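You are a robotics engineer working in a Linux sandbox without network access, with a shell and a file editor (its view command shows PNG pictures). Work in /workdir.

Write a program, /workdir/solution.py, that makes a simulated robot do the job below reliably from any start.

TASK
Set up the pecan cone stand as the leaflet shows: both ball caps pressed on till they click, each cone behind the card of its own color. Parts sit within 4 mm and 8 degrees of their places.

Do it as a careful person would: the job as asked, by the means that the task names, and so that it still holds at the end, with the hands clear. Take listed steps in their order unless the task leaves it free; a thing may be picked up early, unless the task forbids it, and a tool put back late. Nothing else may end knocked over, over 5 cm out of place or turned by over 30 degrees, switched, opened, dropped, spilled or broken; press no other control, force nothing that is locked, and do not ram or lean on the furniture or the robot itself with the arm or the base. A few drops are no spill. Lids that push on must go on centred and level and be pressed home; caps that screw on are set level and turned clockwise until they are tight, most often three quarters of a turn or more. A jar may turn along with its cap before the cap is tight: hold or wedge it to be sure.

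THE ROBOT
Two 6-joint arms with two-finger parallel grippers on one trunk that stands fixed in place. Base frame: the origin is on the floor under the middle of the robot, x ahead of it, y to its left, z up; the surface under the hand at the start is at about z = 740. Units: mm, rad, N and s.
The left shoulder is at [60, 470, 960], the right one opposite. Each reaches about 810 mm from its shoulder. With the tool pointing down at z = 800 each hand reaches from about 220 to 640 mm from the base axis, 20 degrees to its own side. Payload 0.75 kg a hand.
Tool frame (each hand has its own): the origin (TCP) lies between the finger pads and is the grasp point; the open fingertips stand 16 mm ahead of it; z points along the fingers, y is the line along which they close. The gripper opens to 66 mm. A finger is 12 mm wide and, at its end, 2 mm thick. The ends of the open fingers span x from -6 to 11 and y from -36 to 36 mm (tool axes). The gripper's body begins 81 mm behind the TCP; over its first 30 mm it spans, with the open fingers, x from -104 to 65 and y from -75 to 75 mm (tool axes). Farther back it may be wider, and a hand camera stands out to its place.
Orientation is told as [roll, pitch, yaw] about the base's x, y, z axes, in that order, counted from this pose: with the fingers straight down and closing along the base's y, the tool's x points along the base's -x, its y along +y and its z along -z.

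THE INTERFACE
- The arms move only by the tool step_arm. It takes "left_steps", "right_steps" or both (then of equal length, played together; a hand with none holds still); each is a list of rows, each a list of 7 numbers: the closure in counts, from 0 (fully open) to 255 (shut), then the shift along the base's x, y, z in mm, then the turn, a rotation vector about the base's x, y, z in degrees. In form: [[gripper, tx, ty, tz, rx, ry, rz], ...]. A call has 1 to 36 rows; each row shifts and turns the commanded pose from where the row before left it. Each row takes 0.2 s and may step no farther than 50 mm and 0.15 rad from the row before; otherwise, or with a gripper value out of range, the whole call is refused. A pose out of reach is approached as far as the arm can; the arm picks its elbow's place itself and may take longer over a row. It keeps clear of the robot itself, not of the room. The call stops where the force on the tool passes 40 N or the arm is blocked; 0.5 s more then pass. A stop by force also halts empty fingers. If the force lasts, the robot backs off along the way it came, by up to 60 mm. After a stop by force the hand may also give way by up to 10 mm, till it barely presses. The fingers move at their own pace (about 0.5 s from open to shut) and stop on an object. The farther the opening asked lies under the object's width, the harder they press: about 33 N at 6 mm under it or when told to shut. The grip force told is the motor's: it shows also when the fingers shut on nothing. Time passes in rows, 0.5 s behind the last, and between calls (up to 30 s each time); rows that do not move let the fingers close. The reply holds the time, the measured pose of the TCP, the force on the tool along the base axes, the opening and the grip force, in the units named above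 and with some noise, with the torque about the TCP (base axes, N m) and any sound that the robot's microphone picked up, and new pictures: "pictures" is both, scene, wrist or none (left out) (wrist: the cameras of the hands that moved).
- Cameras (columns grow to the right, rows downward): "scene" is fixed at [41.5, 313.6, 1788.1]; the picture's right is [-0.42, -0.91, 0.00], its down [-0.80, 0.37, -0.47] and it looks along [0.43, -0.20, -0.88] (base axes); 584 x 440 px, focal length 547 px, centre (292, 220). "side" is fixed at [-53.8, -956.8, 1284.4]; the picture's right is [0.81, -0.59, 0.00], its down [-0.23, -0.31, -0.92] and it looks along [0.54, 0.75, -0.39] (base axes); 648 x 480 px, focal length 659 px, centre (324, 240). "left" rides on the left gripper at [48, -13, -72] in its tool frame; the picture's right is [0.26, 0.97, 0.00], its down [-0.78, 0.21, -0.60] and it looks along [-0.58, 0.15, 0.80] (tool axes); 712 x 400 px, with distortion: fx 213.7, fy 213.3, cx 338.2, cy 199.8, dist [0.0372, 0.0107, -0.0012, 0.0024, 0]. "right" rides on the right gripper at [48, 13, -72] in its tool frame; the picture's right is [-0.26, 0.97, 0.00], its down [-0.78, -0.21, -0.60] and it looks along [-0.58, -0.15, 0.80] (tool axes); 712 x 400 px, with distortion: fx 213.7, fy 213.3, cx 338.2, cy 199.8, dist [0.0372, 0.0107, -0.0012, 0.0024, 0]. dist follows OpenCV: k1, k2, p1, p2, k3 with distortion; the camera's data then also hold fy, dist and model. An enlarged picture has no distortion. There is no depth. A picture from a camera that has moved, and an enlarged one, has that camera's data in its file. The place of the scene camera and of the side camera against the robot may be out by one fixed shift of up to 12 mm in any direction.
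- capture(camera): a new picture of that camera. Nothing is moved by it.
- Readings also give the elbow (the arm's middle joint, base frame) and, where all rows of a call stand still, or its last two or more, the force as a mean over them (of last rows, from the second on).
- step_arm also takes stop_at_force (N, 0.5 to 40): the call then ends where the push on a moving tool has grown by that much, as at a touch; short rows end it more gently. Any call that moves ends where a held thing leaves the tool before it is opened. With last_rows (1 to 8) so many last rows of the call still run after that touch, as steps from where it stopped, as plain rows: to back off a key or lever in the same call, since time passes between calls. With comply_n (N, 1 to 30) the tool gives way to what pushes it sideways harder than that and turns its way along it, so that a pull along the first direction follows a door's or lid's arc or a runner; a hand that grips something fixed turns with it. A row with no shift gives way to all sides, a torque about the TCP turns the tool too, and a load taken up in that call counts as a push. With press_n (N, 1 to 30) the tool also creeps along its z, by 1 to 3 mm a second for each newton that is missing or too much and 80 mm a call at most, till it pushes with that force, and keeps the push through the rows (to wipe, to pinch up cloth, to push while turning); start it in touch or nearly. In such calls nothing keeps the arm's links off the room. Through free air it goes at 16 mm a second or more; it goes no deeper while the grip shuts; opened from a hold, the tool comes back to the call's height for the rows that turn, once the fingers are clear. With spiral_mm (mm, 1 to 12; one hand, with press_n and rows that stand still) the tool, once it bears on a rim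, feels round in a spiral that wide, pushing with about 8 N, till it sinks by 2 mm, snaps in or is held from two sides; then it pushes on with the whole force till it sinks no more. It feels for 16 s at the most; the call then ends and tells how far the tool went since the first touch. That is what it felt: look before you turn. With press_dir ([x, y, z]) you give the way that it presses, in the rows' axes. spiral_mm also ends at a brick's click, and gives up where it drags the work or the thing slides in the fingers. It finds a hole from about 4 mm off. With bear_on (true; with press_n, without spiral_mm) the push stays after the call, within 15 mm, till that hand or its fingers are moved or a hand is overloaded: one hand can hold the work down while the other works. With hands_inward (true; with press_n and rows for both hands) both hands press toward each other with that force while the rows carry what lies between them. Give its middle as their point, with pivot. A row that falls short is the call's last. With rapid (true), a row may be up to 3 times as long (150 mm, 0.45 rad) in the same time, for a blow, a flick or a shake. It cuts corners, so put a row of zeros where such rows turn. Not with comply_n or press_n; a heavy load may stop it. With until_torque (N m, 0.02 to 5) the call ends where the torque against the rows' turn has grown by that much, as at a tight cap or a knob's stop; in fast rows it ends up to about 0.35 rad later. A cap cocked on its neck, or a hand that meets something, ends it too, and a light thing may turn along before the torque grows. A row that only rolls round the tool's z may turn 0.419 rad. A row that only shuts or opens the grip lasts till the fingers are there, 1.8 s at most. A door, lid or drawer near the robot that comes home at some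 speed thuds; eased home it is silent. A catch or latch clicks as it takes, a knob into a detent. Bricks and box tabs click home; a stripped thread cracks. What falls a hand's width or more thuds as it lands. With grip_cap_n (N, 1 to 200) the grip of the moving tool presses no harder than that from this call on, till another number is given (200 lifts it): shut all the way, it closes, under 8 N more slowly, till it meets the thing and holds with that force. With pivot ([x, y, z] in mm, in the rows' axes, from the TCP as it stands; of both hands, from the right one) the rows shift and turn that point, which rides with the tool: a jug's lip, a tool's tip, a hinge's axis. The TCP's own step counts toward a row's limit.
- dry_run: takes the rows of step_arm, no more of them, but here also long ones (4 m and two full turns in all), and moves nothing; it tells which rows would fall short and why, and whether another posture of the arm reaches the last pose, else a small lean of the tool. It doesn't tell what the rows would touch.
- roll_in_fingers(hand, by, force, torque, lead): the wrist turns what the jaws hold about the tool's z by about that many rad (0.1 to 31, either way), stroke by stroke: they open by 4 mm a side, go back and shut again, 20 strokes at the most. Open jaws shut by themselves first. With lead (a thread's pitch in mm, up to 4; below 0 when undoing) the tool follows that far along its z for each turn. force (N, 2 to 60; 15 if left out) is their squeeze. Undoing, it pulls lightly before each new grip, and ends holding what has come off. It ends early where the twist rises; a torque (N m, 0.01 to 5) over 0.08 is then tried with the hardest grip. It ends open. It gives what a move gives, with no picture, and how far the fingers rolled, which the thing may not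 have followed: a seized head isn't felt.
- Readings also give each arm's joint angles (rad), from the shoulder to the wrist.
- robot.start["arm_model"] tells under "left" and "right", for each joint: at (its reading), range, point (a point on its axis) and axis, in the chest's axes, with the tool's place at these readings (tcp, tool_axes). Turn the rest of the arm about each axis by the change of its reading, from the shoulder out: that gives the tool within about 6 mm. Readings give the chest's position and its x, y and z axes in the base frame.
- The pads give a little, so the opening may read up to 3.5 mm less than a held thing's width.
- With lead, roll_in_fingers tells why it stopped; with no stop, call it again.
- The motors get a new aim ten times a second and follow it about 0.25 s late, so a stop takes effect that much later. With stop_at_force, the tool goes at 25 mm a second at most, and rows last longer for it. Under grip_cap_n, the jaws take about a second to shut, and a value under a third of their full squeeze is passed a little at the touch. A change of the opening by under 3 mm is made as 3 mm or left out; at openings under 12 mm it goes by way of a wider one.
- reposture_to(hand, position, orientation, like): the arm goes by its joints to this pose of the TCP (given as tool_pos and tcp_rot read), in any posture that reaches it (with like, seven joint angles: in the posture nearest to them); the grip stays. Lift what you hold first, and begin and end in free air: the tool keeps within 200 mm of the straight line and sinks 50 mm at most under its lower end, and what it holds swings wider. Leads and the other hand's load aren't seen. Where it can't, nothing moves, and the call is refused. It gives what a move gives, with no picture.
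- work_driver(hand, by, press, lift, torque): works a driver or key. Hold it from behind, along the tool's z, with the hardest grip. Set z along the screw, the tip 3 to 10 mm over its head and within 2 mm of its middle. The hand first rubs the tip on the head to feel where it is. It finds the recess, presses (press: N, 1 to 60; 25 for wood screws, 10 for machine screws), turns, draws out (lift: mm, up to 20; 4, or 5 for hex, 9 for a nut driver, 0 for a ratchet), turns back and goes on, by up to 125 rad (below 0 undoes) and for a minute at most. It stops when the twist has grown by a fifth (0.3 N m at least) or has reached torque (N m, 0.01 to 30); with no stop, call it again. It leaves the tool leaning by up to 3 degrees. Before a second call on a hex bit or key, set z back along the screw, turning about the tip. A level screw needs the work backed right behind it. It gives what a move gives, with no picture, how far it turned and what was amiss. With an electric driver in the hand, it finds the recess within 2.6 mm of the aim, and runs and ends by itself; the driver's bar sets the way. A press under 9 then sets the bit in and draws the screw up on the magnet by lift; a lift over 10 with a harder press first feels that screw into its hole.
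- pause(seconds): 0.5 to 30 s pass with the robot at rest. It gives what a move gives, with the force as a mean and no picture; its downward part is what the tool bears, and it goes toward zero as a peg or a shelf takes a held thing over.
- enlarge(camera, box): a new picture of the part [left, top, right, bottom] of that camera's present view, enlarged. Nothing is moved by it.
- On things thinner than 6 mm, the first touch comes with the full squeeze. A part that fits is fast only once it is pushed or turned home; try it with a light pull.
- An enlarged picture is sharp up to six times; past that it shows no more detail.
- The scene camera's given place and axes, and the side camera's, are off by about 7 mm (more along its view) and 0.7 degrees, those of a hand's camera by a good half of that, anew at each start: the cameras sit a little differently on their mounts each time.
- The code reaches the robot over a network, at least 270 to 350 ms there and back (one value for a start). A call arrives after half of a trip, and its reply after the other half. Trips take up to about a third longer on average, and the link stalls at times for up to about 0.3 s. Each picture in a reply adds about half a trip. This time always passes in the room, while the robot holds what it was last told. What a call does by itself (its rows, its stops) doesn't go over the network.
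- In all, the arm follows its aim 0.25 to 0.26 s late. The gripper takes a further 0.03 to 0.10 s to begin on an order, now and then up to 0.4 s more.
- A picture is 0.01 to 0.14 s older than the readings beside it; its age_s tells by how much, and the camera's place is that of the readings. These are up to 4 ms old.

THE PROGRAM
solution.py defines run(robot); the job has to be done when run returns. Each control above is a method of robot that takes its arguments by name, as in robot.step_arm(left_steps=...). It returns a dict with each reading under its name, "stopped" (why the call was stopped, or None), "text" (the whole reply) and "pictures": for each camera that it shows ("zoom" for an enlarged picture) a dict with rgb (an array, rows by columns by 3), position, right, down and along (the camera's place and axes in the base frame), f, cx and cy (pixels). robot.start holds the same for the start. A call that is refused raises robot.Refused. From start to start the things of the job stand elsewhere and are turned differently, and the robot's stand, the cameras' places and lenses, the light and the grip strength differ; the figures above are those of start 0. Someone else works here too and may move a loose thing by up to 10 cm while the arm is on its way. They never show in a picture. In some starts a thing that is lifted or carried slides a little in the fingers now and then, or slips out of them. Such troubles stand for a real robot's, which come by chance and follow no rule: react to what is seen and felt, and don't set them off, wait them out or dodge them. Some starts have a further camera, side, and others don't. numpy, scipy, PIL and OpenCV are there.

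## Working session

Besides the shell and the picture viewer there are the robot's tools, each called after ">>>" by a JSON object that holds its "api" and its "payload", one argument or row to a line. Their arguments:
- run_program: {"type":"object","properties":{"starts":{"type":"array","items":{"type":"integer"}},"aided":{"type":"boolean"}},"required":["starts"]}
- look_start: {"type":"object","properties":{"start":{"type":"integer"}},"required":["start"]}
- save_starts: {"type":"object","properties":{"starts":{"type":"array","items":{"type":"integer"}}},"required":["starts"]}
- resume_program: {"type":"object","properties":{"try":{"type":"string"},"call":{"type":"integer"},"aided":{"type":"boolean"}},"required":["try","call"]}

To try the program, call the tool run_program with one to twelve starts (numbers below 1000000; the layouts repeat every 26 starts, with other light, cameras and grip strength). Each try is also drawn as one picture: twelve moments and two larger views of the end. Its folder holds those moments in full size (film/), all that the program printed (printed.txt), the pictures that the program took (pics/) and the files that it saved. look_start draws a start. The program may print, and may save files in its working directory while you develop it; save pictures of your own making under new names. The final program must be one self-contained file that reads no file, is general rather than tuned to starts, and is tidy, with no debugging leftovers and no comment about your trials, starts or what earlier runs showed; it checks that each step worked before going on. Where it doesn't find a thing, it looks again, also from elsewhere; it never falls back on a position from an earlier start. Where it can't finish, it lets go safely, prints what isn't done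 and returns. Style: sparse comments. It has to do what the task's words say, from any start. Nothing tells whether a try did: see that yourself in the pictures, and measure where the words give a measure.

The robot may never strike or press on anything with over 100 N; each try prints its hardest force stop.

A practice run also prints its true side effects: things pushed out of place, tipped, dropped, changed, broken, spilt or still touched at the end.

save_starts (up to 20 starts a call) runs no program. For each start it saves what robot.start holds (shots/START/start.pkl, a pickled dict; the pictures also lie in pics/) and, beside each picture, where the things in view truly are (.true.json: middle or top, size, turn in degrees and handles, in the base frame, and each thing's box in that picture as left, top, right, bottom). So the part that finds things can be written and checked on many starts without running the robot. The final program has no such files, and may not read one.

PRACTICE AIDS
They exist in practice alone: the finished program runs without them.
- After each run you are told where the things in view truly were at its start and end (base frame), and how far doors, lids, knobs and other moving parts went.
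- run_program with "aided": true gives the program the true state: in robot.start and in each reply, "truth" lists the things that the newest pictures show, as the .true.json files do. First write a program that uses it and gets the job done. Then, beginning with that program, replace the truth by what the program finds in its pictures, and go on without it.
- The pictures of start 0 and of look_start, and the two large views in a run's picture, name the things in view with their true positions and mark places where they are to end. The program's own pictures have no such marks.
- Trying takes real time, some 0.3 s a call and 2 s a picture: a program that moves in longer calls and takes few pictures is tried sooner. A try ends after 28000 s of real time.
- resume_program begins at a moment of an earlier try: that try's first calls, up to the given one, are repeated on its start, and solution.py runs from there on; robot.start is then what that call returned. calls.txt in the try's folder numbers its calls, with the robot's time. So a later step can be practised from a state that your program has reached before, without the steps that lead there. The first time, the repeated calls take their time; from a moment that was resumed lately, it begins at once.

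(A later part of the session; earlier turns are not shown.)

```bash
cd /workdir; cat src/e_arm.py
```

```text
# ---------------------------------------------------------------- arms

UPPER, FORE, HAND, BEND = 305.94, 300.0, 199.7, 0.1974
LOW, HIGH = np.array([[-2.0, -1.5, 0.42, -2.7, 0.2, -2.98], [2.0, 1.17, 2.9, 2.7, 2.14, 2.98]])
SIDES = {"left": -1.0, "right": 1.0}
TIP, OPEN = np.array([3.5, 0.0, 16.0]), 66.0

# how far each joint trails its aim (rad): by the weights' levers, by friction and by torque (N m)
SAG = np.array([[0, 0, 0, 0], [-47.6, -28.1, -4.6, 3.3], [0, -33.6, -15.5, -4.9],
                [0, 0, -43.4, 5.9], [0, 0, -17.4, -2.5], [0, 0, 0, 6.8]]) / 1000
FRICTION = np.array([2.1, 9.5, 7.0, 2.5, 3.2, 2.9]) / 1000
SOFTNESS = 1 / np.array([60.0, 265, 227, 56, 150, 56])

# spread of what calibration finds: joint offsets, flex of shoulder and elbow, the camera's mount, height
ERRORS = np.r_[rad([1.5, 1, 1, 3, 2, 3]), 0.01, 0.01, 4, 4, 6, rad([0.4, 0.4, 0.4]), 2]


def shoulder(side):
    return np.array([60.0, -470.0 * side, 960.0])


def chain(side, q):
    """The tool's pose, the joints' axes, a point on each, and the frames of upper arm and forearm."""
    waist = rz(side * q[0])
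    upper, fore = waist @ ry(q[1] + BEND), waist @ ry(q[1] + q[2])
    rolled = fore @ rz(side * q[3])
    R = rolled @ ry(q[4]) @ rz(side * q[5])
    top = shoulder(side)
    elbow = top + upper[:, 2] * UPPER
    wrist = elbow + fore[:, 2] * FORE
    axes = np.array([side * Z, waist[:, 1], waist[:, 1], side * fore[:, 2], rolled[:, 1], side * R[:, 2]])
    points = np.array([top, top, elbow, wrist, wrist, wrist])
    return pose(R, wrist + R[:, 2] * HAND), axes, points, (pose(upper, top), pose(rolled, elbow))


def forward(side, q):
    return chain(side, q)[0]


def jacobian(side, q, pivot):
    _, axes, points, _ = chain(side, q)
    return np.vstack([np.cross(axes, pivot - points).T, axes.T])


def inverse(side, T):
    """Joint angles with the elbow up and the wrist bent forward, or None beyond the reach."""
    x, y, z = T[:3, 3] - HAND * T[:3, 2] - shoulder(side)
    d = math.hypot(x, y, z)
    if not 120 < d < UPPER + FORE - 0.01:
        return None
    heading, pitch = math.atan2(y, x), math.atan2(math.hypot(x, y), z)
    q1 = pitch - math.acos((UPPER ** 2 + d * d - FORE ** 2) / (2 * UPPER * d)) - BEND
    pitch += math.acos((FORE ** 2 + d * d - UPPER ** 2) / (2 * FORE * d))
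    M = (rz(heading) @ ry(pitch)).T @ T[:3, :3]
    return np.array([side * heading, q1, pitch - q1, side * math.atan2(M[1, 2], M[0, 2]),
                     math.acos(min(max(M[2, 2], -1), 1)), side * math.atan2(M[2, 1], -M[2, 0])])


def levers(side, q):
    """For each joint, the levers (m) of weights at elbow, wrist, along the tool and beside it."""
    T, axes, points, _ = chain(side, q)
    arms = np.array([points[2] - points[1], points[3] - points[2], 200 * T[:3, 2], 200 * T[:3, 0]])
    carried = np.arange(6)[:, None] <= [1, 2, 5, 5]
    return axes @ np.cross(Z, arms).T * carried / 1000


def body(margin, blur, *solids, pitch=6.0):
    """A thing without edges to look for, given by convex solids and the room to be kept round it."""
    shape = Shape()
    for corners in solids:
        shape.solid(corners)
    thing = Thing("body", T=np.eye(4), shape=shape.bound(pitch))
    thing.margin, thing.blur = margin, blur
    return thing


def slices(*levels):
    return [(x, y, z) for xs, ys, zs in levels for x in xs for y in ys for z in zs]


def arm_bodies(side):
    """Two fingers, hand, forearm and upper arm."""
    fingers = []
    for s in (1, -1):
        tip, pad = ((-1.5, 8.5), (0, 2 * s), [16]), ((-7, 11.5), (1.5 * s, 8 * s), [0])
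        neck, root = ((-21, 19), (5 * s, 22 * s), [-38]), ((-22, 26), (6 * s, 29 * s), (-52, -81))
        fingers.append(body(1.0, 1.5, slices(tip, pad, neck), slices(neck, root), pitch=3.0))
    hand = body(4.0, 3.0, slices(((-24, 24), (-75, 75), (-108, -81))), slices(((-33, 33), (-38, 38), (-215, -95))),
                slices(((36, 64), (13 * side - 13, 13 * side + 13), (-96, -66))),
                slices(((-100, -56), (-23, 23), [-92]), ((-106, -30), (-23, 23), [-112]), ((-70, -30), (-23, 23), [-138])))
    fore = body(12.0, 8.0, slices(((-25, 25), (-25, 25), (0, 190))), slices(((-28, 28), (-38, 38), (190, 325))), pitch=15.0)
    upper = body(15.0, 10.0, slices(((-85, 30), (-40, 40), (0, 335))), pitch=25.0)
    return fingers + [hand, fore, upper]


class Trouble(Exception):
    """A step didn't go as planned; the thing at hand is then looked for and taken up anew."""


class Arm:
    """One arm. Its true pose T is its reading, put right by the calibration and by the last look."""

    def __init__(self, robot, name):
        self.robot, self.name, self.side = robot, name, SIDES[name]
        self.errors, self.bias = np.zeros(len(ERRORS)), np.zeros(6)
        self.bodies, self.ghosts = arm_bodies(self.side), arm_bodies(self.side)
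        self.held, self.grip, self.closure, self.heard = None, None, 0, ""
        # for each joint: what it trails beyond the sag, its friction, and the way it last went
        self.trail, self.way = np.c_[np.zeros(6), FRICTION], np.zeros(6)
        self.trail_doubt = np.array([np.diag([0.003, 0.25 * f]) ** 2 for f in FRICTION])
        self.note(robot.start)
        self.mount = inv(forward(self.side, self.q)) @ camera_pose(robot.start["pictures"][name])
        self.aim, self.aim_known = forward(self.side, self.q), False

    def note(self, reply):
        roll, pitch, yaw = reply[self.name + "_tcp_rot"]
        self.width = reply[self.name + "_gripper_width"]
        self.stand_at(pose(rz(yaw) @ ry(pitch) @ rx(roll) @ DOWN, reply[self.name + "_tool_pos"]))

    def stand_at(self, reading):
        self.q = inverse(self.side, reading)
        self.update()

    def update(self):
        self.T = self.place(self.bodies, self.q, self.width)
        if self.held:
            self.held.T = self.T @ self.grip

    def flexed(self, q, errors):
        q = q + errors[:6]
        q[1:3] += errors[6:8] * (levers(self.side, q)[1:3, :2].sum(1) - [0.4, 0.25]) / 0.25
        return q

    def place(self, bodies, q, width):
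        """Puts the bodies where the arm is at these readings; gives the tool's pose."""
        T, _, _, (upper, fore) = chain(self.side, self.flexed(q, self.errors))
        T = twist(self.bias + np.r_[0, 0, self.errors[14], 0, 0, 0], T[:3, 3]) @ T
        for thing, frame in zip(bodies, (T @ at(y=width / 2), T @ at(y=-width / 2), T, fore, upper)):
            thing.T = frame
        return T

    def camera_on(self, T, errors):
        return T @ twist(errors[8:14], self.mount[:3, 3]) @ self.mount

    def camera_at(self, q, errors):
        return self.camera_on(at(z=errors[14]) @ forward(self.side, self.flexed(q, errors)), errors)

    def solve(self, T):
        """The readings at which the tool is truly at T, or None."""
        q = inverse(self.side, twist(-self.bias - np.r_[0, 0, self.errors[14], 0, 0, 0], T[:3, 3]) @ T)
        if q is None:
            return None
        q -= self.errors[:6]
        q -= self.flexed(q, self.errors) - q - self.errors[:6]
        return q if (q > LOW).all() and (q < HIGH).all() else None

    def sag(self, q):
        return (levers(self.side, q) * SAG).sum(1)

    def aim_for(self, q, force=np.zeros(3)):
        torque = jacobian(self.side, q, forward(self.side, q)[:3, 3])[:3].T @ force / 1000
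        return q + self.sag(q) + self.trail[:, 0] + self.trail[:, 1] * self.way + SOFTNESS * torque

    def play(self, aims, **options):
        """Sends joint aims as rows of the tool's pose; tells whether all of them ran."""
        self.heard = ""
        for first in range(0, len(aims), 36):
            rows = []
            for q in aims[first:first + 36]:
                T = forward(self.side, q)
                step = np.r_[T[:3, 3] - self.aim[:3, 3], deg(rotvec(T[:3, :3] @ self.aim[:3, :3].T))]
                step /= max(1, norm(step[:3]) / 49, norm(step[3:]) / 8.5)
                rows.append([self.closure, *step.tolist()])
                self.aim = pose(rot(rad(step[3:])) @ self.aim[:3, :3], self.aim[:3, 3] + step[:3])
            reply = self.robot.step_arm(**{self.name + "_steps": rows}, **options)
            self.note(reply)
            self.heard += reply["text"].lower()
            if reply["stopped"]:
                self.aim, self.aim_known = forward(self.side, self.q), False
                return False
        return True

    def reset_aim(self):
        """Tells the robot outright where to aim; in free air only."""
        self.way[:] = 0
        self.aim = forward(self.side, self.aim_for(self.q))
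        angles = Rotation.from_matrix(self.aim[:3, :3] @ DOWN).as_euler("xyz")
        self.note(self.robot.reposture_to(hand=self.name, position=self.aim[:3, 3].tolist(), orientation=angles.tolist()))
        self.aim_known = True

    def follow(self, path, free=True):
        """Runs through joint readings. What the joints still lack after a move in free air is learned."""
        aims, before, start = [], self.q, self.q
        for q in path:
            self.way = np.clip(self.way + (q - before) / 2.5e-4, -1, 1)
            aims.append(self.aim_for(q))
            before = q
        if not self.play(aims + aims[-1:]):
            raise Trouble(f"the {self.name} arm was stopped")
        if free:
            for j, lack in enumerate(np.clip(path[-1] - self.q, -0.012, 0.012)):
                moved = min(abs(path[-1] - start).max() / 0.15, 1)
                P = self.trail_doubt[j] + np.diag([2e-4 + 2e-3 * moved, 1e-4 + 4e-4 * moved]) ** 2
                H = np.array([1, self.way[j]])
                gain = P @ H / (H @ P @ H + 2.5e-4 ** 2)
                self.trail[j] += gain * lack
                self.trail_doubt[j] = P - np.outer(gain, H @ P)
            self.trail[:, 1] = np.clip(self.trail[:, 1], 0.4 * FRICTION, 1.8 * FRICTION)

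    def straight(self, A, B, speed):
        """Joint readings along the line from A to B at speed mm a row, or None beyond the reach."""
        xi = untwist(B @ inv(A), A[:3, 3])
        path = [self.solve(between(A, B, t)) for t in eased(max(norm(xi[:3]), 300 * norm(xi[3:])) / speed)]
        if any(q is None for q in path) or abs(np.diff([path[0]] + path, axis=0)).max() > 1:
            return None
        return path

    def move(self, T, speed=15.0, free=True):
        path = self.straight(self.T, T, speed)
        if path is None:
            raise Trouble(f"out of the {self.name} arm's reach")
        self.follow(path, free)

    def miss(self, T, points):
        """How far points that ride with the tool are from where they would be with the tool at T."""
        return apply(T, points) - apply(self.T, points)

    def settle(self, T, points=(TIP,), within=0.3, speed=15.0):
        for _ in range(5):
            self.move(T, speed)
            if (norm(self.miss(T, points) * [1, 1, 0.5], axis=1) < within).all():
                break

    def set_fingers(self, width, force=200):
        self.closure = int(np.clip(round((OPEN - width) / 0.2588), 0, 255))
        row = [self.closure, 0, 0, 0, 0, 0, 0]
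        self.note(self.robot.step_arm(**{self.name + "_steps": [row] * (3 if force > 100 else 7)}, grip_cap_n=force))


def eased(rows):
    """Shares of a way of so many full rows, with a gentle start and end."""
    n = int(np.ceil(rows)) + (2 if rows > 1 else 0)
    steps = np.minimum(np.minimum(np.arange(n) + 1, n - np.arange(n) - 0.3) / 2.2, 1) if n > 1 else np.ones(1)
    return np.cumsum(steps) / steps.sum()
```

```bash
cd /workdir; cat src/d_vision.py
```

```text
# ---------------------------------------------------------------- vision

BINS = 16


def tone(rgb):
    """Brightness and two hues, on scales that don't depend on the light."""
    L = np.log(rgb + 25)
    return np.stack([L.mean(-1), 1.6 * (L[..., 0] - L[..., 1]), 1.6 * (L[..., 2] - L[..., 1])], -1)


def edge_distances(img):
    """For each direction of brightening, then for either sense, the distance to such an edge in half pixels."""
    F = cv2.GaussianBlur(tone(img), (0, 0), 0.8)
    F = F - 0.7 * cv2.GaussianBlur(F, (0, 0), 4)
    gx, gy = (cv2.Sobel(F, cv2.CV_32F, *d, scale=1 / 8) for d in ((1, 0), (0, 1)))
    a = 0.5 * np.arctan2(2 * (gx * gy).sum(-1), (gx * gx - gy * gy).sum(-1))
    g = gx * np.cos(a)[..., None] + gy * np.sin(a)[..., None]
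    a = a + np.pi * (g[..., 0] < 0)
    size = norm(g, axis=-1)
    low = max(0.008, 2.2 * np.median(size))
    dx, dy = (np.clip(size * f(a) * 10000, -3e4, 3e4).astype(np.int16) for f in (np.cos, np.sin))
    found = cv2.Canny(dx, dy, low * 10000, low * 16000, L2gradient=True) > 0
    rows, cols = np.nonzero(found)
    a = a[found]
    maps = np.empty((BINS + BINS // 2,) + found.shape, np.uint8)
    for k in range(BINS):
        mask = np.ones(found.shape, np.uint8)
        hit = abs(wrap(a - k * 2 * np.pi / BINS)) < rad(21)
        mask[rows[hit], cols[hit]] = 0
        maps[k] = np.minimum(2 * cv2.distanceTransform(mask, cv2.DIST_L2, 3) + 0.5, 255)
    maps[BINS:] = np.minimum(maps[:BINS // 2], maps[BINS // 2:BINS])
    return maps


class Lens:
    """A camera without distortion at the pose T; screens are what stands in its way."""

    def __init__(self, T, f, c, w, h, screens=()):
        self.T, self.f, self.c, self.w, self.h, self.screens = T, f, np.array(c, float), w, h, list(screens)

    @property
    def eye(self):
        return self.T[:3, 3]

    def project(self, P):
        Q = (P - self.eye) @ self.T[:3, :3]
        depth = np.maximum(Q[..., 2:], 1e-3)
        return self.c + self.f * Q[..., :2] / depth, depth[..., 0]

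    def inside(self, uv, margin=3):
        return (uv > margin).all(-1) & (uv < np.array([self.w, self.h]) - 1 - margin).all(-1)

    def slopes(self, P):
        """How the pixels of points move as the points do."""
        Q = (P - self.eye) @ self.T[:3, :3]
        R = self.T[:3, :3].T
        return (R[None, :2] - (Q[:, :2] / Q[:, 2:])[:, :, None] * R[2]) * (self.f / Q[:, 2])[:, None, None]


class View(Lens):
    """An enlarged picture of a camera."""

    def __init__(self, picture, camera=None):
        self.rgb, self.camera = np.asarray(picture["rgb"]), camera
        super().__init__(camera_pose(picture), float(picture["f"]), (picture["cx"] - 0.5, picture["cy"] - 0.5),
                         *self.rgb.shape[1::-1])
        self.smooth = cv2.GaussianBlur(self.rgb.astype(np.float32), (0, 0), 0.7)
        self.grain = float(np.median(norm(np.diff(tone(self.smooth[::5]), axis=1), axis=-1)))
        self.paints, self.doubt = {}, (2.0, 0.3)

    @cached_property
    def distances(self):
        return edge_distances(self.smooth)

    def painted(self, paint):
        if not self.paints:
            r, g, b = np.moveaxis(np.log(self.smooth + 12), -1, 0)
            light = np.percentile(g[::4, ::4], 75)
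            self.paints = {"red": (r - g > 0.62) & (g - b < 0.33 * (r - g)), "green": (g - r > 0.1) & (g - b > 0.2),
                           "blue": (b - r > 0.15) & (b > g), "dark": g < light - 0.5,
                           "white": (r - b < 0.42) & (abs(r - g) < 0.25) & (g > light - 0.6)}
        return self.paints[paint]

    def pixels(self, P):
        """Rows and columns of points, and which of them lie in the picture."""
        uv = self.project(P)[0] + 0.5
        u, v = np.clip(uv[..., 0], 0, self.w - 1), np.clip(uv[..., 1], 0, self.h - 1)
        return v.astype(np.int32), u.astype(np.int32), (u == uv[..., 0]) & (v == uv[..., 1])

    def closeness(self, P, bins, width):
        v, u, shown = self.pixels(P)
        near = (1 / (1 + (np.arange(256) / (2 * width)) ** 2)).astype(np.float32)
        return np.where(shown, near[self.distances[bins, v, u]], 0.25)

    def covered(self, things=()):
        mask = np.zeros((self.h, self.w), np.uint8)
        for thing in self.screens + list(things):
            for corners in thing.shape.corners:
                uv, depth = self.project(apply(thing.T, corners))
                if depth.min() > 3:
                    cv2.fillConvexPoly(mask, cv2.convexHull(uv.astype(np.int32)), 1)
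        return mask > 0


def camera_pose(picture):
    return squared_up(pose(np.column_stack([picture[k] for k in ("right", "down", "along")]), picture["position"]))


def in_sight(eye, P, things):
    clear = np.ones(len(P), bool)
    for thing in things:
        back = inv(thing.T)
        clear &= ~hides(thing.shape, apply(back, eye), apply(back, P), thing.blur)
    return clear


class Trace:
    """The edge points of some things that a view should show; with others None, wherever they fall."""

    def __init__(self, view, things, others=(), pitch=5.0, most=400):
        rows = [np.zeros((0, 11))]
        screens = list(things) if others is None else list({id(t): t for t in (*things, *others, *view.screens)}.values())
        for i, thing in enumerate(things):
            eye = apply(inv(thing.T), view.eye)
            E = thing.shape.seen_from(eye)
            P = apply(thing.T, E[:, :3])
            uv, depth = view.project(P)
            ahead = view.project(P + E[:, 3:6] @ thing.T[:3, :3].T * E[:, 9:10])[0]
            ok = (view.inside(uv) | (others is None)) & (depth > 15)
            walked = np.cumsum(np.minimum(norm(ahead - uv, axis=1), pitch) * ok) // pitch
            ok &= np.diff(walked, prepend=0) > 0
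            E, P = E[ok], P[ok]
            if len(E):
                ok = ~hides(thing.shape, eye, E[:, :3], -0.4) & (P[:, 2] > TABLE - 3)
                ok &= in_sight(view.eye, P, [t for t in screens if t is not thing])
                rows.append(np.c_[E[ok, :9], E[ok, 10], np.full(ok.sum(), i)])
        rows = np.vstack(rows)
        if len(rows) > most:
            rows = rows[np.linspace(0, len(rows) - 1, most).astype(int)]
        self.view, self.things, self.rows = view, list(things), rows
        self.signed, self.owner = rows[:, 9] > 0, rows[:, 10].astype(int)
        self.update()

    def __len__(self):
        return len(self.rows)

    def update(self):
        T = np.array([t.T for t in self.things])[self.owner]
        turn = lambda v: np.einsum("nij,nj->ni", T[:, :3, :3], v)
        self.P = turn(self.rows[:, :3]) + T[:, :3, 3]
        self.uv, self.depth = self.view.project(self.P)
        self.J = self.view.slopes(self.P)
        self.along = unit(np.einsum("nij,nj->ni", self.J, turn(self.rows[:, 3:6])))
        self.across = self.along[:, ::-1] * [1, -1]
        into = np.einsum("nij,nj->ni", self.J, turn(self.rows[:, 6:9]))
        self.across *= np.where((into * self.across).sum(1) < 0, -1, 1)[:, None]

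    def bins(self):
        k = np.round(np.arctan2(self.across[:, 1], self.across[:, 0]) * BINS / (2 * np.pi)).astype(int)
        return np.where(self.signed, k % BINS, BINS + k % (BINS // 2))

    def motion(self, pivot):
        """Shifts across the edges, in pixels, for a twist of the things about pivot."""
        n = np.einsum("ni,nij->nj", self.across, self.J)
        return np.c_[n, np.cross(self.P - pivot, n)]

    def measure(self, reach):
        """Offsets to the edges in the picture, across each edge, and how clear these are."""
        half = int(2 * reach) + 3
        s = np.arange(-half, half + 1) * 0.5
        grid = (self.uv[:, None, None] + self.along[:, None, None] * np.array([-1.5, 0, 1.5])[None, :, None, None]
                + self.across[:, None, None] * s[None, None, :, None]).reshape(-1, len(s), 2).astype(np.float32)
        strip = cv2.remap(self.view.smooth, grid, None, cv2.INTER_LINEAR, borderMode=cv2.BORDER_REPLICATE)
        strip = strip.reshape(len(self), 3, len(s), 3).mean(1)
        g = (strip[:, 2:] - strip[:, :-2]) / (strip.mean(1, keepdims=True) + 25)
        g = np.stack([g.mean(-1), 1.6 * (g[..., 0] - g[..., 1]), 1.6 * (g[..., 2] - g[..., 1])], -1)
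        size = norm(g, axis=-1)
        size *= ~self.signed[:, None] | (g[..., 0] > 0)
        mid, left, right = size[:, 1:-1], size[:, :-2], size[:, 2:]
        peak = (mid > left) & (mid >= right) & (mid > max(0.012, 1.3 * self.view.grain))
        s = s[2:-2]
        k = np.argmax(peak * np.sqrt(np.minimum(mid, 0.1)) * np.exp(-0.5 * (s / (0.6 * reach)) ** 2), 1)
        i = np.arange(len(self))
        mid, left, right = mid[i, k], left[i, k], right[i, k]
        offset = s[k] + 0.25 * (right - left) / np.maximum(2 * mid - left - right, 1e-9) * peak[i, k]
        return offset, peak[i, k] * np.minimum(mid / 0.04, 1)

    def hits(self):
        """How well each point lies on an edge, from 0 to 1."""
        if not len(self):
            return np.zeros(0)
        self.update()
        offset, clear = self.measure(2.5)
        return clear * np.exp(-(offset / 1.5) ** 4)


def support(traces, thing=None):
    """The share of the points that lie on an edge, a little less where they are few."""
    hits = [t.hits()[[thing in (None, t.things[i]) for i in t.owner]] for t in traces if len(t)]
    hits = np.concatenate(hits + [np.zeros(0)])
    return float(hits.sum() / (len(hits) + 4))


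def spread(shift, turn, R=None):
    """The square root of a twist's covariance: mm and degrees along the axes R."""
    L = np.diag(np.r_[np.ones(3) * shift, np.ones(3) * rad(turn)])
    return L if R is None else np.kron(np.eye(2), R) @ L


def sliding(shift, turn):
    return spread((shift, shift, 0), (0, 0, turn))[:, [0, 1, 5]]


class Freedom:
    """Views or things that may move together by the twist L @ z about pivot, with z of unit spread."""

    def __init__(self, members, L, pivot, moved=np.zeros(6)):
        self.members, self.L, self.pivot = list(members), L, np.array(pivot, float)
        self.z = np.linalg.lstsq(L, moved)[0]

    def set(self, z):
        M = twist(self.L @ z, self.pivot) @ inv(twist(self.L @ self.z, self.pivot))
        self.z = np.array(z)
        for member in self.members:
            member.T = M @ member.T

    def moves(self, trace):
        return np.array([t in self.members for t in trace.things], float)[trace.owner] - (trace.view in self.members)

    def motion(self, trace):
        moves = self.moves(trace)
        if not moves.any():
            return np.zeros((len(trace), len(self.z)))
        return moves[:, None] * trace.motion(self.pivot + (self.L @ self.z)[:3]) @ self.L


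def refine(traces, freedoms, reaches=(4, 3, 2, 2)):
    """Moves the freedoms till the edges fit; gives the covariance that is left."""
    traces = [t for t in traces if len(t)]
    cuts = np.cumsum([len(f.z) for f in freedoms])
    H = np.eye(cuts[-1])
    for reach in reaches if traces else ():
        J, r, w = [], [], []
        for trace in traces:
            trace.update()
            offset, clear = trace.measure(reach)
            J.append(np.hstack([f.motion(trace) for f in freedoms]))
            r.append(offset)
            w.append(clear)
        J, r, w = np.vstack(J), np.concatenate(r), np.concatenate(w)
        z = np.concatenate([f.z for f in freedoms])
        step = np.zeros(len(z))
        for scale in (reach * 0.6, reach * 0.4, reach * 0.3):
            weight = w / (1 + ((r - J @ step) / scale) ** 2) ** 2
            H = (J.T * weight) @ J + np.eye(len(z))
            step = np.linalg.solve(H, J.T @ (weight * r) - z)
        for f, part in zip(freedoms, np.split(z + step, cuts[:-1])):
            f.set(part)
    for trace in traces:
        trace.update()
    return np.linalg.inv(H)


def search(traces, freedom, tries=900):
    """Finds the best fit within the freedom's spread, by a swarm of guesses that narrows down."""
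    traces = [t for t in traces if len(t) and freedom.moves(t).any()]
    if not traces:
        return
    total = sum(np.count_nonzero(freedom.moves(t)) for t in traces)
    now = twist(freedom.L @ freedom.z, freedom.pivot)
    sets, J = [], []
    for t in traces:
        t.update()
        pick = np.flatnonzero(freedom.moves(t))
        pick = pick[np.linspace(0, len(pick) - 1, max(1, min(len(pick), 160 * len(pick) // total))).astype(int)]
        sets.append((t.view, t.P[pick], t.bins()[pick]))
        J.append(freedom.motion(t)[pick])
    J = np.vstack(J)
    gain, axes = np.linalg.eigh(J.T @ J / len(J))
    gain = np.sqrt(np.maximum(gain, 1e-12))

    def score(zs, width):
        xi = zs @ freedom.L.T
        R, shift = Rotation.from_rotvec(xi[:, 3:]).as_matrix(), xi[:, None, :3]
        fit = 0
        for view, P, bins in sets:
            if view in freedom.members:
                Q = apply(now, (P - freedom.pivot - shift) @ R + freedom.pivot)
            else:
                Q = (apply(inv(now), P) - freedom.pivot) @ R.transpose(0, 2, 1) + shift + freedom.pivot
            fit = fit + view.closeness(Q, bins, width).sum(1)
        return fit / len(J) - 0.004 * (zs * zs).sum(1)

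    rng = np.random.default_rng(1)
    zs = np.vstack([freedom.z, freedom.z + rng.normal(size=(2 * tries, len(gain)))])
    width = max(gain.max() / 3.5, 2.0)
    while True:
        best = zs[np.argsort(-score(zs, width))[:tries // 30]]
        if width < 1.6:
            break
        jitter = rng.normal(size=(30 * len(best), len(gain))) * np.minimum(0.6 * width / gain, 0.5) @ axes.T
        zs = np.vstack([best, np.repeat(best, 30, 0) + jitter])
        width *= 0.7
    freedom.set(best[0])


def put(group, T):
    """Moves things together, so that the first comes to T."""
    M = T @ inv(group[0].T)
    for thing in group:
        thing.T = squared_up(M @ thing.T)


def paint_share(traces, thing):
    """How much of what lies just within the thing's edges has its colour."""
    shares = [np.zeros(0)]
    for t in traces:
        if len(t) and thing in t.things:
            u, v = (t.uv + 2.5 * t.across + 0.5)[t.owner == t.things.index(thing)].astype(int).T
            shares.append(t.view.painted(thing.paint)[np.clip(v, 0, t.view.h - 1), np.clip(u, 0, t.view.w - 1)])
    shares = np.concatenate(shares)
    return float(shares.sum() / (len(shares) + 1))


def quality(traces, thing):
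    """How sure it is, from 0 to 1, that the thing and those traced with it lie where they are put."""
    if thing.paint in (None, "white"):
        return support(traces)
    return support(traces) * min(1, paint_share(traces, thing) / 0.55)


def likely_places(view, group, centre, size, level, others):
    """Poses on a level at which the edges of a group of things might lie, the likeliest first."""
    root = group[0]
    step = 3 if root.shape.radius < 80 else 6
    grid = np.mgrid[-size[0]:size[0] + 1:step, -size[1]:size[1] + 1:step].transpose(1, 2, 0) + centre[:2]
    covered = view.covered(others)
    height = level + apply(root.rest, root.shape.middle)[2]
    v, u, shown = view.pixels(np.dstack([grid, np.full(grid.shape[:2], height)]))
    if root.paint:
        shown &= cv2.blur((view.painted(root.paint) & ~covered).astype(np.float32), (5, 5))[v, u] > 0.3
    if not shown.any():
        return []
    centre = grid[shown].mean(0)
    rows, cols = (np.flatnonzero(shown.any(axis)) for axis in (1, 0))
    grid, shown = (a[rows[0]:rows[-1] + 1, cols[0]:cols[-1] + 1] for a in (grid, shown))
    width = 0.7 * step * view.f / norm(np.r_[centre, level] - view.eye)
    near = (255 / (1 + (np.arange(256) / (2 * width)) ** 2)).astype(np.uint8)[view.distances]
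    near[:, covered] = 64
    K = np.array([[view.f, 0, view.c[0]], [0, view.f, view.c[1]], [0, 0, 1]]) @ view.T[:3, :3].T
    yaws = rad(np.arange(0, root.period, 5))
    fits = np.zeros((len(yaws),) + shown.shape, np.float32)
    for fit, yaw in zip(fits, yaws):
        put(group, at(*centre, level, yaw) @ root.rest)
        trace = Trace(view, group, None, pitch=3, most=70)
        for P, k in zip(trace.P + np.r_[grid[0, 0] - centre, 0] - view.eye, trace.bins()):
            fit += cv2.warpPerspective(near[k], K @ np.c_[step * Y, step * X, P], shown.shape[::-1],
                                       flags=cv2.WARP_INVERSE_MAP | cv2.INTER_NEAREST, borderValue=64)
        fit *= shown / (255 * max(len(trace), 1))
    places = []
    while len(places) < 7 and fits.max() > 0.36:
        i, *cell = np.unravel_index(fits.argmax(), fits.shape)
        places.append(at(*grid[tuple(cell)], level, yaws[i]) @ root.rest)
        fits[(abs(wrap(yaws - yaws[i])) < 0.4)[:, None, None] & (norm(grid - grid[tuple(cell)], axis=2) < 18)] = 0
    return places


def detect(view, group, centre, size, others, level=TABLE):
    """Fits of a group of things that rests somewhere in an area, each as quality and pose."""
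    root, before = group[0], view.T
    found = []
    for T in likely_places(view, group, np.array(centre, float), size, level, others):
        put(group, T)
        ray = turn_onto(Z, unit(root.middle - view.eye))
        doubt = spread((0.1, 0.1, view.doubt[0]), view.doubt[1], ray)
        freedoms = [Freedom(group, sliding(5, 4), root.middle), Freedom([view], doubt, root.middle)]
        refine([Trace(view, group, others, most=150)], freedoms, (6, 4, 3))
        trace = Trace(view, group, others, most=9999)
        refine([trace], freedoms, (3, 2))
        shown = len(trace) / max(len(Trace(view, group, None, most=9999)), 1)
        found.append((quality([trace], root) * min(1, 0.45 + shown), root.T))
        view.T = before
    return sorted(found, key=lambda fit: -fit[0])
```

```bash
cd /workdir; cat src/f_sight.py src/g_motion.py
```

```text
# ---------------------------------------------------------------- what is where

KIT = (("rack", None, 1), ("base", None, 1), ("shelf", None, 2), ("sign", "dark", 1), ("cone", "red", 2),
       ("cone", "green", 2), ("cone", "blue", 2), ("cap", "red", 2), ("leaflet", "white", 1))
WORK_MIDDLE, WORK_HALF = np.array([520.0, 0.0, TABLE]), np.array([330.0, 520.0])


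def round_about(centre, half, height=0.0):
    """The corners of a box that stands on centre."""
    half = half * np.ones(2)
    return np.array(slices(((-half[0], half[0]), (-half[1], half[1]), (0, height)))) + centre


class Calibration:
    """The errors of an arm, as a freedom of the views of its camera."""

    def __init__(self, arm):
        self.arm, self.z, self.readings = arm, np.zeros(len(ERRORS)), {}

    def set(self, z):
        for view, q in self.readings.items():
            view.T = squared_up(self.arm.camera_at(q, z * ERRORS) @ inv(self.arm.camera_at(q, self.z * ERRORS)) @ view.T)
        self.z, self.arm.errors = z, z * ERRORS
        self.arm.update()

    def slopes(self, q):
        T = self.arm.camera_at(q, self.z * ERRORS)
        moved = (self.arm.camera_at(q, (self.z + d) * ERRORS) for d in np.eye(len(ERRORS)) * 1e-3)
        return np.array([untwist(M @ inv(T), T[:3, 3]) for M in moved]).T * 1e3

    def motion(self, trace):
        if trace.view not in self.readings:
            return np.zeros((len(trace), len(ERRORS)))
        return -trace.motion(trace.view.eye) @ self.slopes(self.readings[trace.view])


class Scene:
    """The things on the table and the cameras that keep track of them."""

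    def __init__(self, robot):
        self.robot, self.things, self.edge = robot, [], None
        self.arms = {name: Arm(robot, name) for name in SIDES}
        self.lenses = {name: View(picture) for name, picture in robot.start["pictures"].items()}
        self.fixed = {name: lens.T for name, lens in self.lenses.items() if name not in SIDES}

    def all(self, kind, paint=None):
        return [t for t in self.things if t.kind == kind and paint in (None, t.paint)]

    def family(self, thing):
        return [thing] + [member for t in self.things if t.on is thing for member in self.family(t)]

    def screens(self):
        return [part for arm in self.arms.values() for part in arm.bodies]

    def lens(self, camera):
        arm, like = self.arms.get(camera), self.lenses[camera]
        T = arm.camera_on(arm.T, arm.errors) if arm else self.fixed[camera]
        return Lens(T, like.f, like.c, like.w, like.h, self.screens())

    def snap(self, camera, P):
        """A picture of the camera, enlarged to hold the points P."""
        lens = self.lens(camera)
        size = np.array([lens.w, lens.h])
        uv = np.clip(lens.project(np.asarray(P))[0], 0, size)
        half = size / 2 * np.clip((np.ptp(uv, axis=0) / size).max(), 1 / 6, 1)
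        middle = np.clip((uv.min(0) + uv.max(0)) / 2, half, size - half)
        box = np.r_[middle - half, middle + half].round().astype(int).tolist()
        view = View(self.robot.enlarge(camera=camera, box=box)["pictures"]["zoom"], camera)
        if camera in self.arms:
            self.arms[camera].stand_at(view.T @ inv(self.arms[camera].mount))
        view.T, view.screens = self.lens(camera).T, [copy(part) for part in self.screens()]
        return view

    def missing(self):
        return [(kind, paint) for kind, paint, count in KIT for _ in range(count - len(self.all(kind, paint)))]

    def gather(self, views):
        """Adds those things of the kit that are still missing and show in the views."""
        for kind, paint in dict.fromkeys(self.missing()):
            make = stocked_rack if kind == "rack" else lambda: [Thing(kind, paint, np.eye(4))]
            fits = [fit for view in views for fit in detect(view, make(), WORK_MIDDLE, WORK_HALF, self.things)]
            for sure, T in sorted(fits, key=lambda fit: -fit[0]):
                group = make()
                put(group, T)
                if sure > 0.7 and (kind, paint) in self.missing() and all(gap(group[0], t, 0) > -5 for t in self.things):
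                    self.things += group

    def find_edge(self, views):
        """Where the table ends on the robot's side."""
        xs = np.arange(360.0, 150, -3)
        P = np.array([[(x, y, TABLE) for y in range(-400, 500, 20)] for x in xs])
        drops = []
        for view in views:
            v, u, shown = view.pixels(P)
            light = np.where(shown & ~view.covered(self.things)[v, u], tone(view.smooth[v, u])[..., 0], np.nan)
            drops.append(light[:-4] - light[4:])
        drops = np.hstack(drops)
        steep = ((drops > 0.15).sum(1) > 0.6 * np.isfinite(drops).sum(1) + 3)
        nearest = min(apply(t.T, t.shape.wires)[:, 0].min() for t in self.things)
        self.edge = min(xs[4:][steep].max() + 3, nearest) if steep.any() else nearest

    def freedom(self, thing, scale):
        if thing.on is None:
            return Freedom(self.family(thing), sliding(0.6, 0.35) * scale, thing.middle)
        home = thing.on.T @ thing.seat
        pivot = apply(home, thing.pivot)
        L = np.kron(np.eye(2), home[:3, :3]) @ thing.play * scale
        return Freedom(self.family(thing), L, pivot, untwist(thing.T @ inv(home), pivot))

    def look(self, cameras, P, focus):
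        """Fits all that shows round the points P to new pictures.

        focus tells for some things how many times their usual play they may be off; gives how sure each of them is."""
        return self.fit([self.snap(camera, P) for camera in cameras], focus)

    def fit(self, views, focus):
        movable = views + self.things + [part for view in views for part in view.screens]
        before = [m.T for m in movable]
        groups = [[t for t in self.family(thing) if t is thing or t not in focus] for thing in focus]
        groups.append([t for t in self.things if not any(t in group for group in groups)])
        best = None
        for wide in (False, True):
            for m, T in zip(movable, before):
                m.T = T
            arms = {}
            for name, arm in self.arms.items():
                riding = [m for v in views if v.camera == name for m in (v, *v.screens)] + [arm.held] * bool(arm.held)
                if riding:
                    arms[arm] = Freedom(riding, spread(1.2, 0.3) * (1 + wide), arm.T[:3, 3] - arm.bias[:3], arm.bias)
            cameras = [Freedom([v], spread(0.6, 0.05), next(iter(focus)).middle) for v in views if v.camera in self.fixed]
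            own = {thing: self.freedom(thing, focus.get(thing, 1)) for thing in self.things}
            traced = lambda: [[Trace(v, group, self.things, most=300) for v in views] for group in groups if group]
            traces = traced()
            if wide:
                for freedom in arms.values():
                    marks = [t for t in traces[-1] if t.view in freedom.members and len(t) > 80]
                    search(marks, freedom)
                for thing, some in zip(focus, traces):
                    search(some, own[thing])
                traces = traced()
            freedoms = [*arms.values(), *cameras, *own.values()]
            refine(sum(traces, []), freedoms, (5, 4, 3))
            traces = traced()
            refine(sum(traces, []), freedoms, (2, 2))
            sure = [quality(some, thing) for thing, some in zip(focus, traces)]
            merit = np.mean(sure) + 0.5 * support(traces[-1]) - 0.03 * wide
            if best is None or merit > best[0]:
                best = merit, sure, [m.T for m in movable], {arm: f.L @ f.z for arm, f in arms.items()}
            if min(sure) > 0.8:
                break
        _, sure, poses, biases = best
        for m, T in zip(movable, poses):
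            m.T = squared_up(T)
        for arm, bias in biases.items():
            arm.bias = bias
            if arm.held:
                arm.grip = squared_up(inv(arm.place(arm.bodies, arm.q, arm.width)) @ arm.held.T)
            arm.update()
        return sure


# ---------------------------------------------------------------- getting about

SWEEP = np.array([550, 550, 450, 220, 220, 150])
CALIBRATION_VIEWS = (((420, -300, 960), 0, 0, 0), ((430, -250, 960), 90, 0, 0), ((430, -250, 960), -70, 0, 0),
                     ((450, -120, 960), -30, 30, 50), ((330, -120, 950), 50, 0, 0), ((400, -80, 950), 50, 35, 50),
                     ((300, -100, 950), 140, 20, 50), ((330, -330, 980), 20, 35, 30), ((400, -200, 960), 30, 30, 80),
                     ((380, -150, 980), -20, 15, 0), ((450, -200, 990), 110, 25, 20), ((350, -220, 970), 60, 40, 30))


def pointing(position, yaw=0.0, lean=0.0, toward=0.0):
    """A tool pose: fingers down, turned by yaw, then leaning toward a heading; in degrees."""
    return pose(rot(rz(rad(toward)) @ -Y * rad(lean)) @ rz(rad(yaw)) @ DOWN, position)


def raised(T, height):
    return at(z=height) @ T


def backed(T, distance):
    return T @ at(z=-distance)


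class Cell(Scene):
    """The scene, with ways through it for the arms."""

    def __init__(self, robot):
        super().__init__(robot)
        self.table = body(0.0, 0.0, slices(((0, 1200), (-1200, 900), (600, TABLE))), pitch=5000)
        # the robot's own platform, and what lies to both sides of the work
        self.bounds = [body(5.0, 0.0, slices(limits), pitch=5000) for limits in (
            ((-300, 172), (-700, 700), (600, 835)), ((-300, 1200), (590, 900), (600, 2000)),
            ((200, 1200), (-1200, -590), (600, 860)))]
        self.parks = {}

    def other(self, arm):
        return next(a for a in self.arms.values() if a is not arm)

    def room(self, arm, q, width, others, limit, load=None):
        """The least room, beyond their margins, between others and the arm at q with a load (shape and grip)."""
        T = arm.place(arm.ghosts, q, width)
        moving = arm.ghosts + ([Thing("load", T=T @ load[1], shape=load[0])] if load else [])
        apart = norm(np.array([m.middle for m in moving])[:, None] - [o.middle for o in others], axis=2)
        apart -= np.add.outer([m.shape.radius for m in moving], [o.shape.radius for o in others])
        for i, k in zip(*np.nonzero(apart < limit + 30)):
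            margin = moving[i].margin + others[k].margin
            limit = min(limit, gap(moving[i], others[k], limit + margin) - margin)
        return limit

    def obstacles(self, *without):
        return [t for t in self.things if t not in without] + self.bounds + [self.table]

    def route(self, arm, goal):
        """Joint readings to pass through on a clear way to goal, or None."""
        load = arm.held and (arm.held.shape, arm.grip)
        others = self.obstacles(arm.held) + self.other(arm).bodies
        room = lambda q, limit: self.room(arm, q, arm.width, others, limit, load)
        if self.room(arm, goal, arm.width, self.other(arm).bodies, 30, load) < 30:
            return None
        ends = [(q, room(q, 25)) for q in (arm.q, goal)]
        known = {}

        def clear(a, b):
            length, gone = norm((b - a) * SWEEP), 0
            while gone < length:
                q = a + (b - a) * gone / length
                need = min(20, *(r - 1.5 + 0.1 * norm((q - end) * SWEEP) for end, r in ends))
                spare = room(q, need + 40) - need
                if spare < 0:
                    return False
                gone += spare + max(need, 5) * 0.7
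            return True

        def above(q, height, inward):
            T = arm.place(arm.ghosts, q, arm.width)
            T[2, 3] = max(T[2, 3], height)
            toward = unit((shoulder(arm.side) - T[:3, 3]) * [1, 1, 0])
            ways = (arm.solve(pose(p=toward * d) @ T) for d in range(inward, inward + 200, 20))
            return next((way for way in ways if way is not None), q)

        options = [[arm.q, goal]]
        for height in (830, 880, 930, 990, 1050, 1110):
            for inward in (0, 100, 200):
                a, b = above(arm.q, height, 0), above(goal, height, 0)
                via = [above(arm.q, height, inward), above(goal, height, inward)]
                options += [[arm.q, via[0], goal], [arm.q, via[1], goal], [arm.q, *via, goal], [arm.q, a, *via, b, goal]]
        for option in sorted(options, key=lambda o: norm(np.diff(o, axis=0) * SWEEP, axis=1).sum()):
            for a, b in zip(option, option[1:]):
                key = a.tobytes() + b.tobytes()
                if key not in known:
                    known[key] = clear(a, b)
                if not known[key]:
                    break
            else:
                return option
        return None

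    def travel(self, arm, T, giving_way=True):
        """Takes the tool to T by a clear way; the other arm makes room if it has to."""
        if not arm.aim_known:
            arm.reset_aim()
        if norm(T[:3, 3] - arm.T[:3, 3]) > 80:
            arm.bias = np.zeros(6)
            arm.update()
        goal = arm.solve(T)
        if goal is None:
            raise Trouble(f"out of the {arm.name} arm's reach")
        route = self.route(arm, goal)
        if route is None and giving_way:
            self.park(self.other(arm))
            route = self.route(arm, goal)
        if route is None:
            raise Trouble(f"no clear way for the {arm.name} arm")
        path = []
        for a, b in zip(route, route[1:]):
            rows = max(norm((b - a) * SWEEP) / 38, norm(b - a) / 0.12)
            if rows > 0.05:
                path += [a + (b - a) * t for t in eased(rows)]
        arm.follow(path or [goal])

    def park(self, arm):
        self.travel(arm, self.parks[arm.name], giving_way=False)

    def parking_places(self, arm):
        """Poses out of the way, those first that hide least of the table from the fixed cameras."""
        P = WORK_MIDDLE + np.c_[np.mgrid[-280:281:40, -480:481:40].reshape(2, -1).T, np.zeros(15 * 25)]
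        places = []
        for heading in (-70, -40, -10, 20, 50) if arm.side > 0 else (-5, -30, -55):
            T = pointing(shoulder(arm.side) + rz(rad(heading)) @ [250, 0, 110], heading)
            arm.place(arm.ghosts, arm.solve(T), OPEN)
            hidden = sum((~in_sight(eye[:3, 3], P, arm.ghosts)).mean() * (1 if name == "scene" else 0.3)
                         for name, eye in self.fixed.items())
            places.append((hidden + 0.0002 * arm.side * heading, T))
        return [T for _, T in sorted(places, key=lambda place: place[0])]

    def overview(self, camera):
        views = [self.snap(camera, round_about(np.array([500, y, TABLE]), (260, 200))) for y in (300, 20, -270)]
        for view in views:
            view.doubt = (12.0, 0.5)
        return views

    def survey(self):
        """Finds the kit, and calibrates the cameras and the arms on it."""
        places = {name: self.parking_places(arm) for name, arm in self.arms.items()}
        views = []
        for turn in (1, 0):
            for name, arm in self.arms.items():
                self.parks[name] = places[name][0 if turn else -1]
                self.park(arm)
            views += self.overview("scene")
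            self.gather(views[-3:])
            if len(self.missing()) < 4:
                break
        if len(self.missing()) > 9:
            raise Trouble("the kit isn't to be seen")
        self.parks = {name: some[0] for name, some in places.items()}
        for camera in self.fixed:
            if camera != "scene":
                views += self.overview(camera)
                search([Trace(v, self.things) for v in views[-3:]], Freedom(views[-3:], spread(12, 0.9), views[-1].eye))
        views = self.calibrate(views)
        self.find_edge(views)
        for thing in [t for t in self.things if t.on is None]:
            traces = [Trace(view, self.family(thing), self.things) for view in views]
            if max(quality([trace], thing) * (len(trace) > 10) for trace in traces) < 0.6 or support(traces) < 0.4:
                self.things = [t for t in self.things if t not in self.family(thing)]
        self.gather(views)

    def calibrate(self, views):
        fits = {name: Calibration(arm) for name, arm in self.arms.items()}
        freedoms = [*fits.values(), Freedom(self.things, sliding(15, 0.8), WORK_MIDDLE)]
        freedoms += [self.freedom(thing, 5) for thing in self.things if thing.on is None]
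        marks = [t for t in self.things if t.kind != "leaflet"]
        traces = []
        for camera in self.fixed:
            some = [view for view in views if view.camera == camera]
            freedoms.append(Freedom(some, spread(9, 0.7), some[0].eye))
            traces += [Trace(view, marks) for view in some]
            doubt = refine(traces, freedoms, (5, 4, 3))
        for k, (name, arm) in enumerate(self.arms.items()):
            fit, own = fits[name], slice(k * len(ERRORS), (k + 1) * len(ERRORS))
            for (x, y, z), yaw, lean, toward in CALIBRATION_VIEWS:
                if len(fit.readings) == 8:
                    break
                try:
                    self.travel(arm, pointing((x, y if arm.side > 0 else 80 - y, z), arm.side * yaw, lean, arm.side * toward))
                except Trouble:
                    continue
                view = self.snap(name, apply(self.lens(name).T, [(-100, -93, 100), (110, 30, 100)]))
                J, expected = fit.slopes(arm.q), view.T
                S = J @ doubt[own, own] @ J.T + spread(2.5, 0.5) ** 2 + spread((12, 12, 0), 0) ** 2 * (not fit.readings)
                free = Freedom([view] + view.screens, 1.3 * np.linalg.cholesky(S), view.eye)
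                search([Trace(view, marks)], free, 1500)
                trace = Trace(view, marks)
                refine([trace], [free], (5, 4, 3, 2))
                if support([trace]) > 0.55:
                    eye = expected[:3, 3]
                    freedoms.append(Freedom([view], spread(0.4, 0.08), eye, untwist(view.T @ inv(expected), eye)))
                    fit.readings[view] = arm.q
                    traces.append(trace)
                    doubt = refine(traces, freedoms, (3, 2))
            self.park(arm)
            if len(fit.readings) < 5:
                raise Trouble(f"the {name} arm couldn't be calibrated")
        refine([Trace(trace.view, marks) for trace in traces], freedoms, (3, 2, 2))
        self.fixed = {view.camera: view.T for view in views}
        return [trace.view for trace in traces]
```

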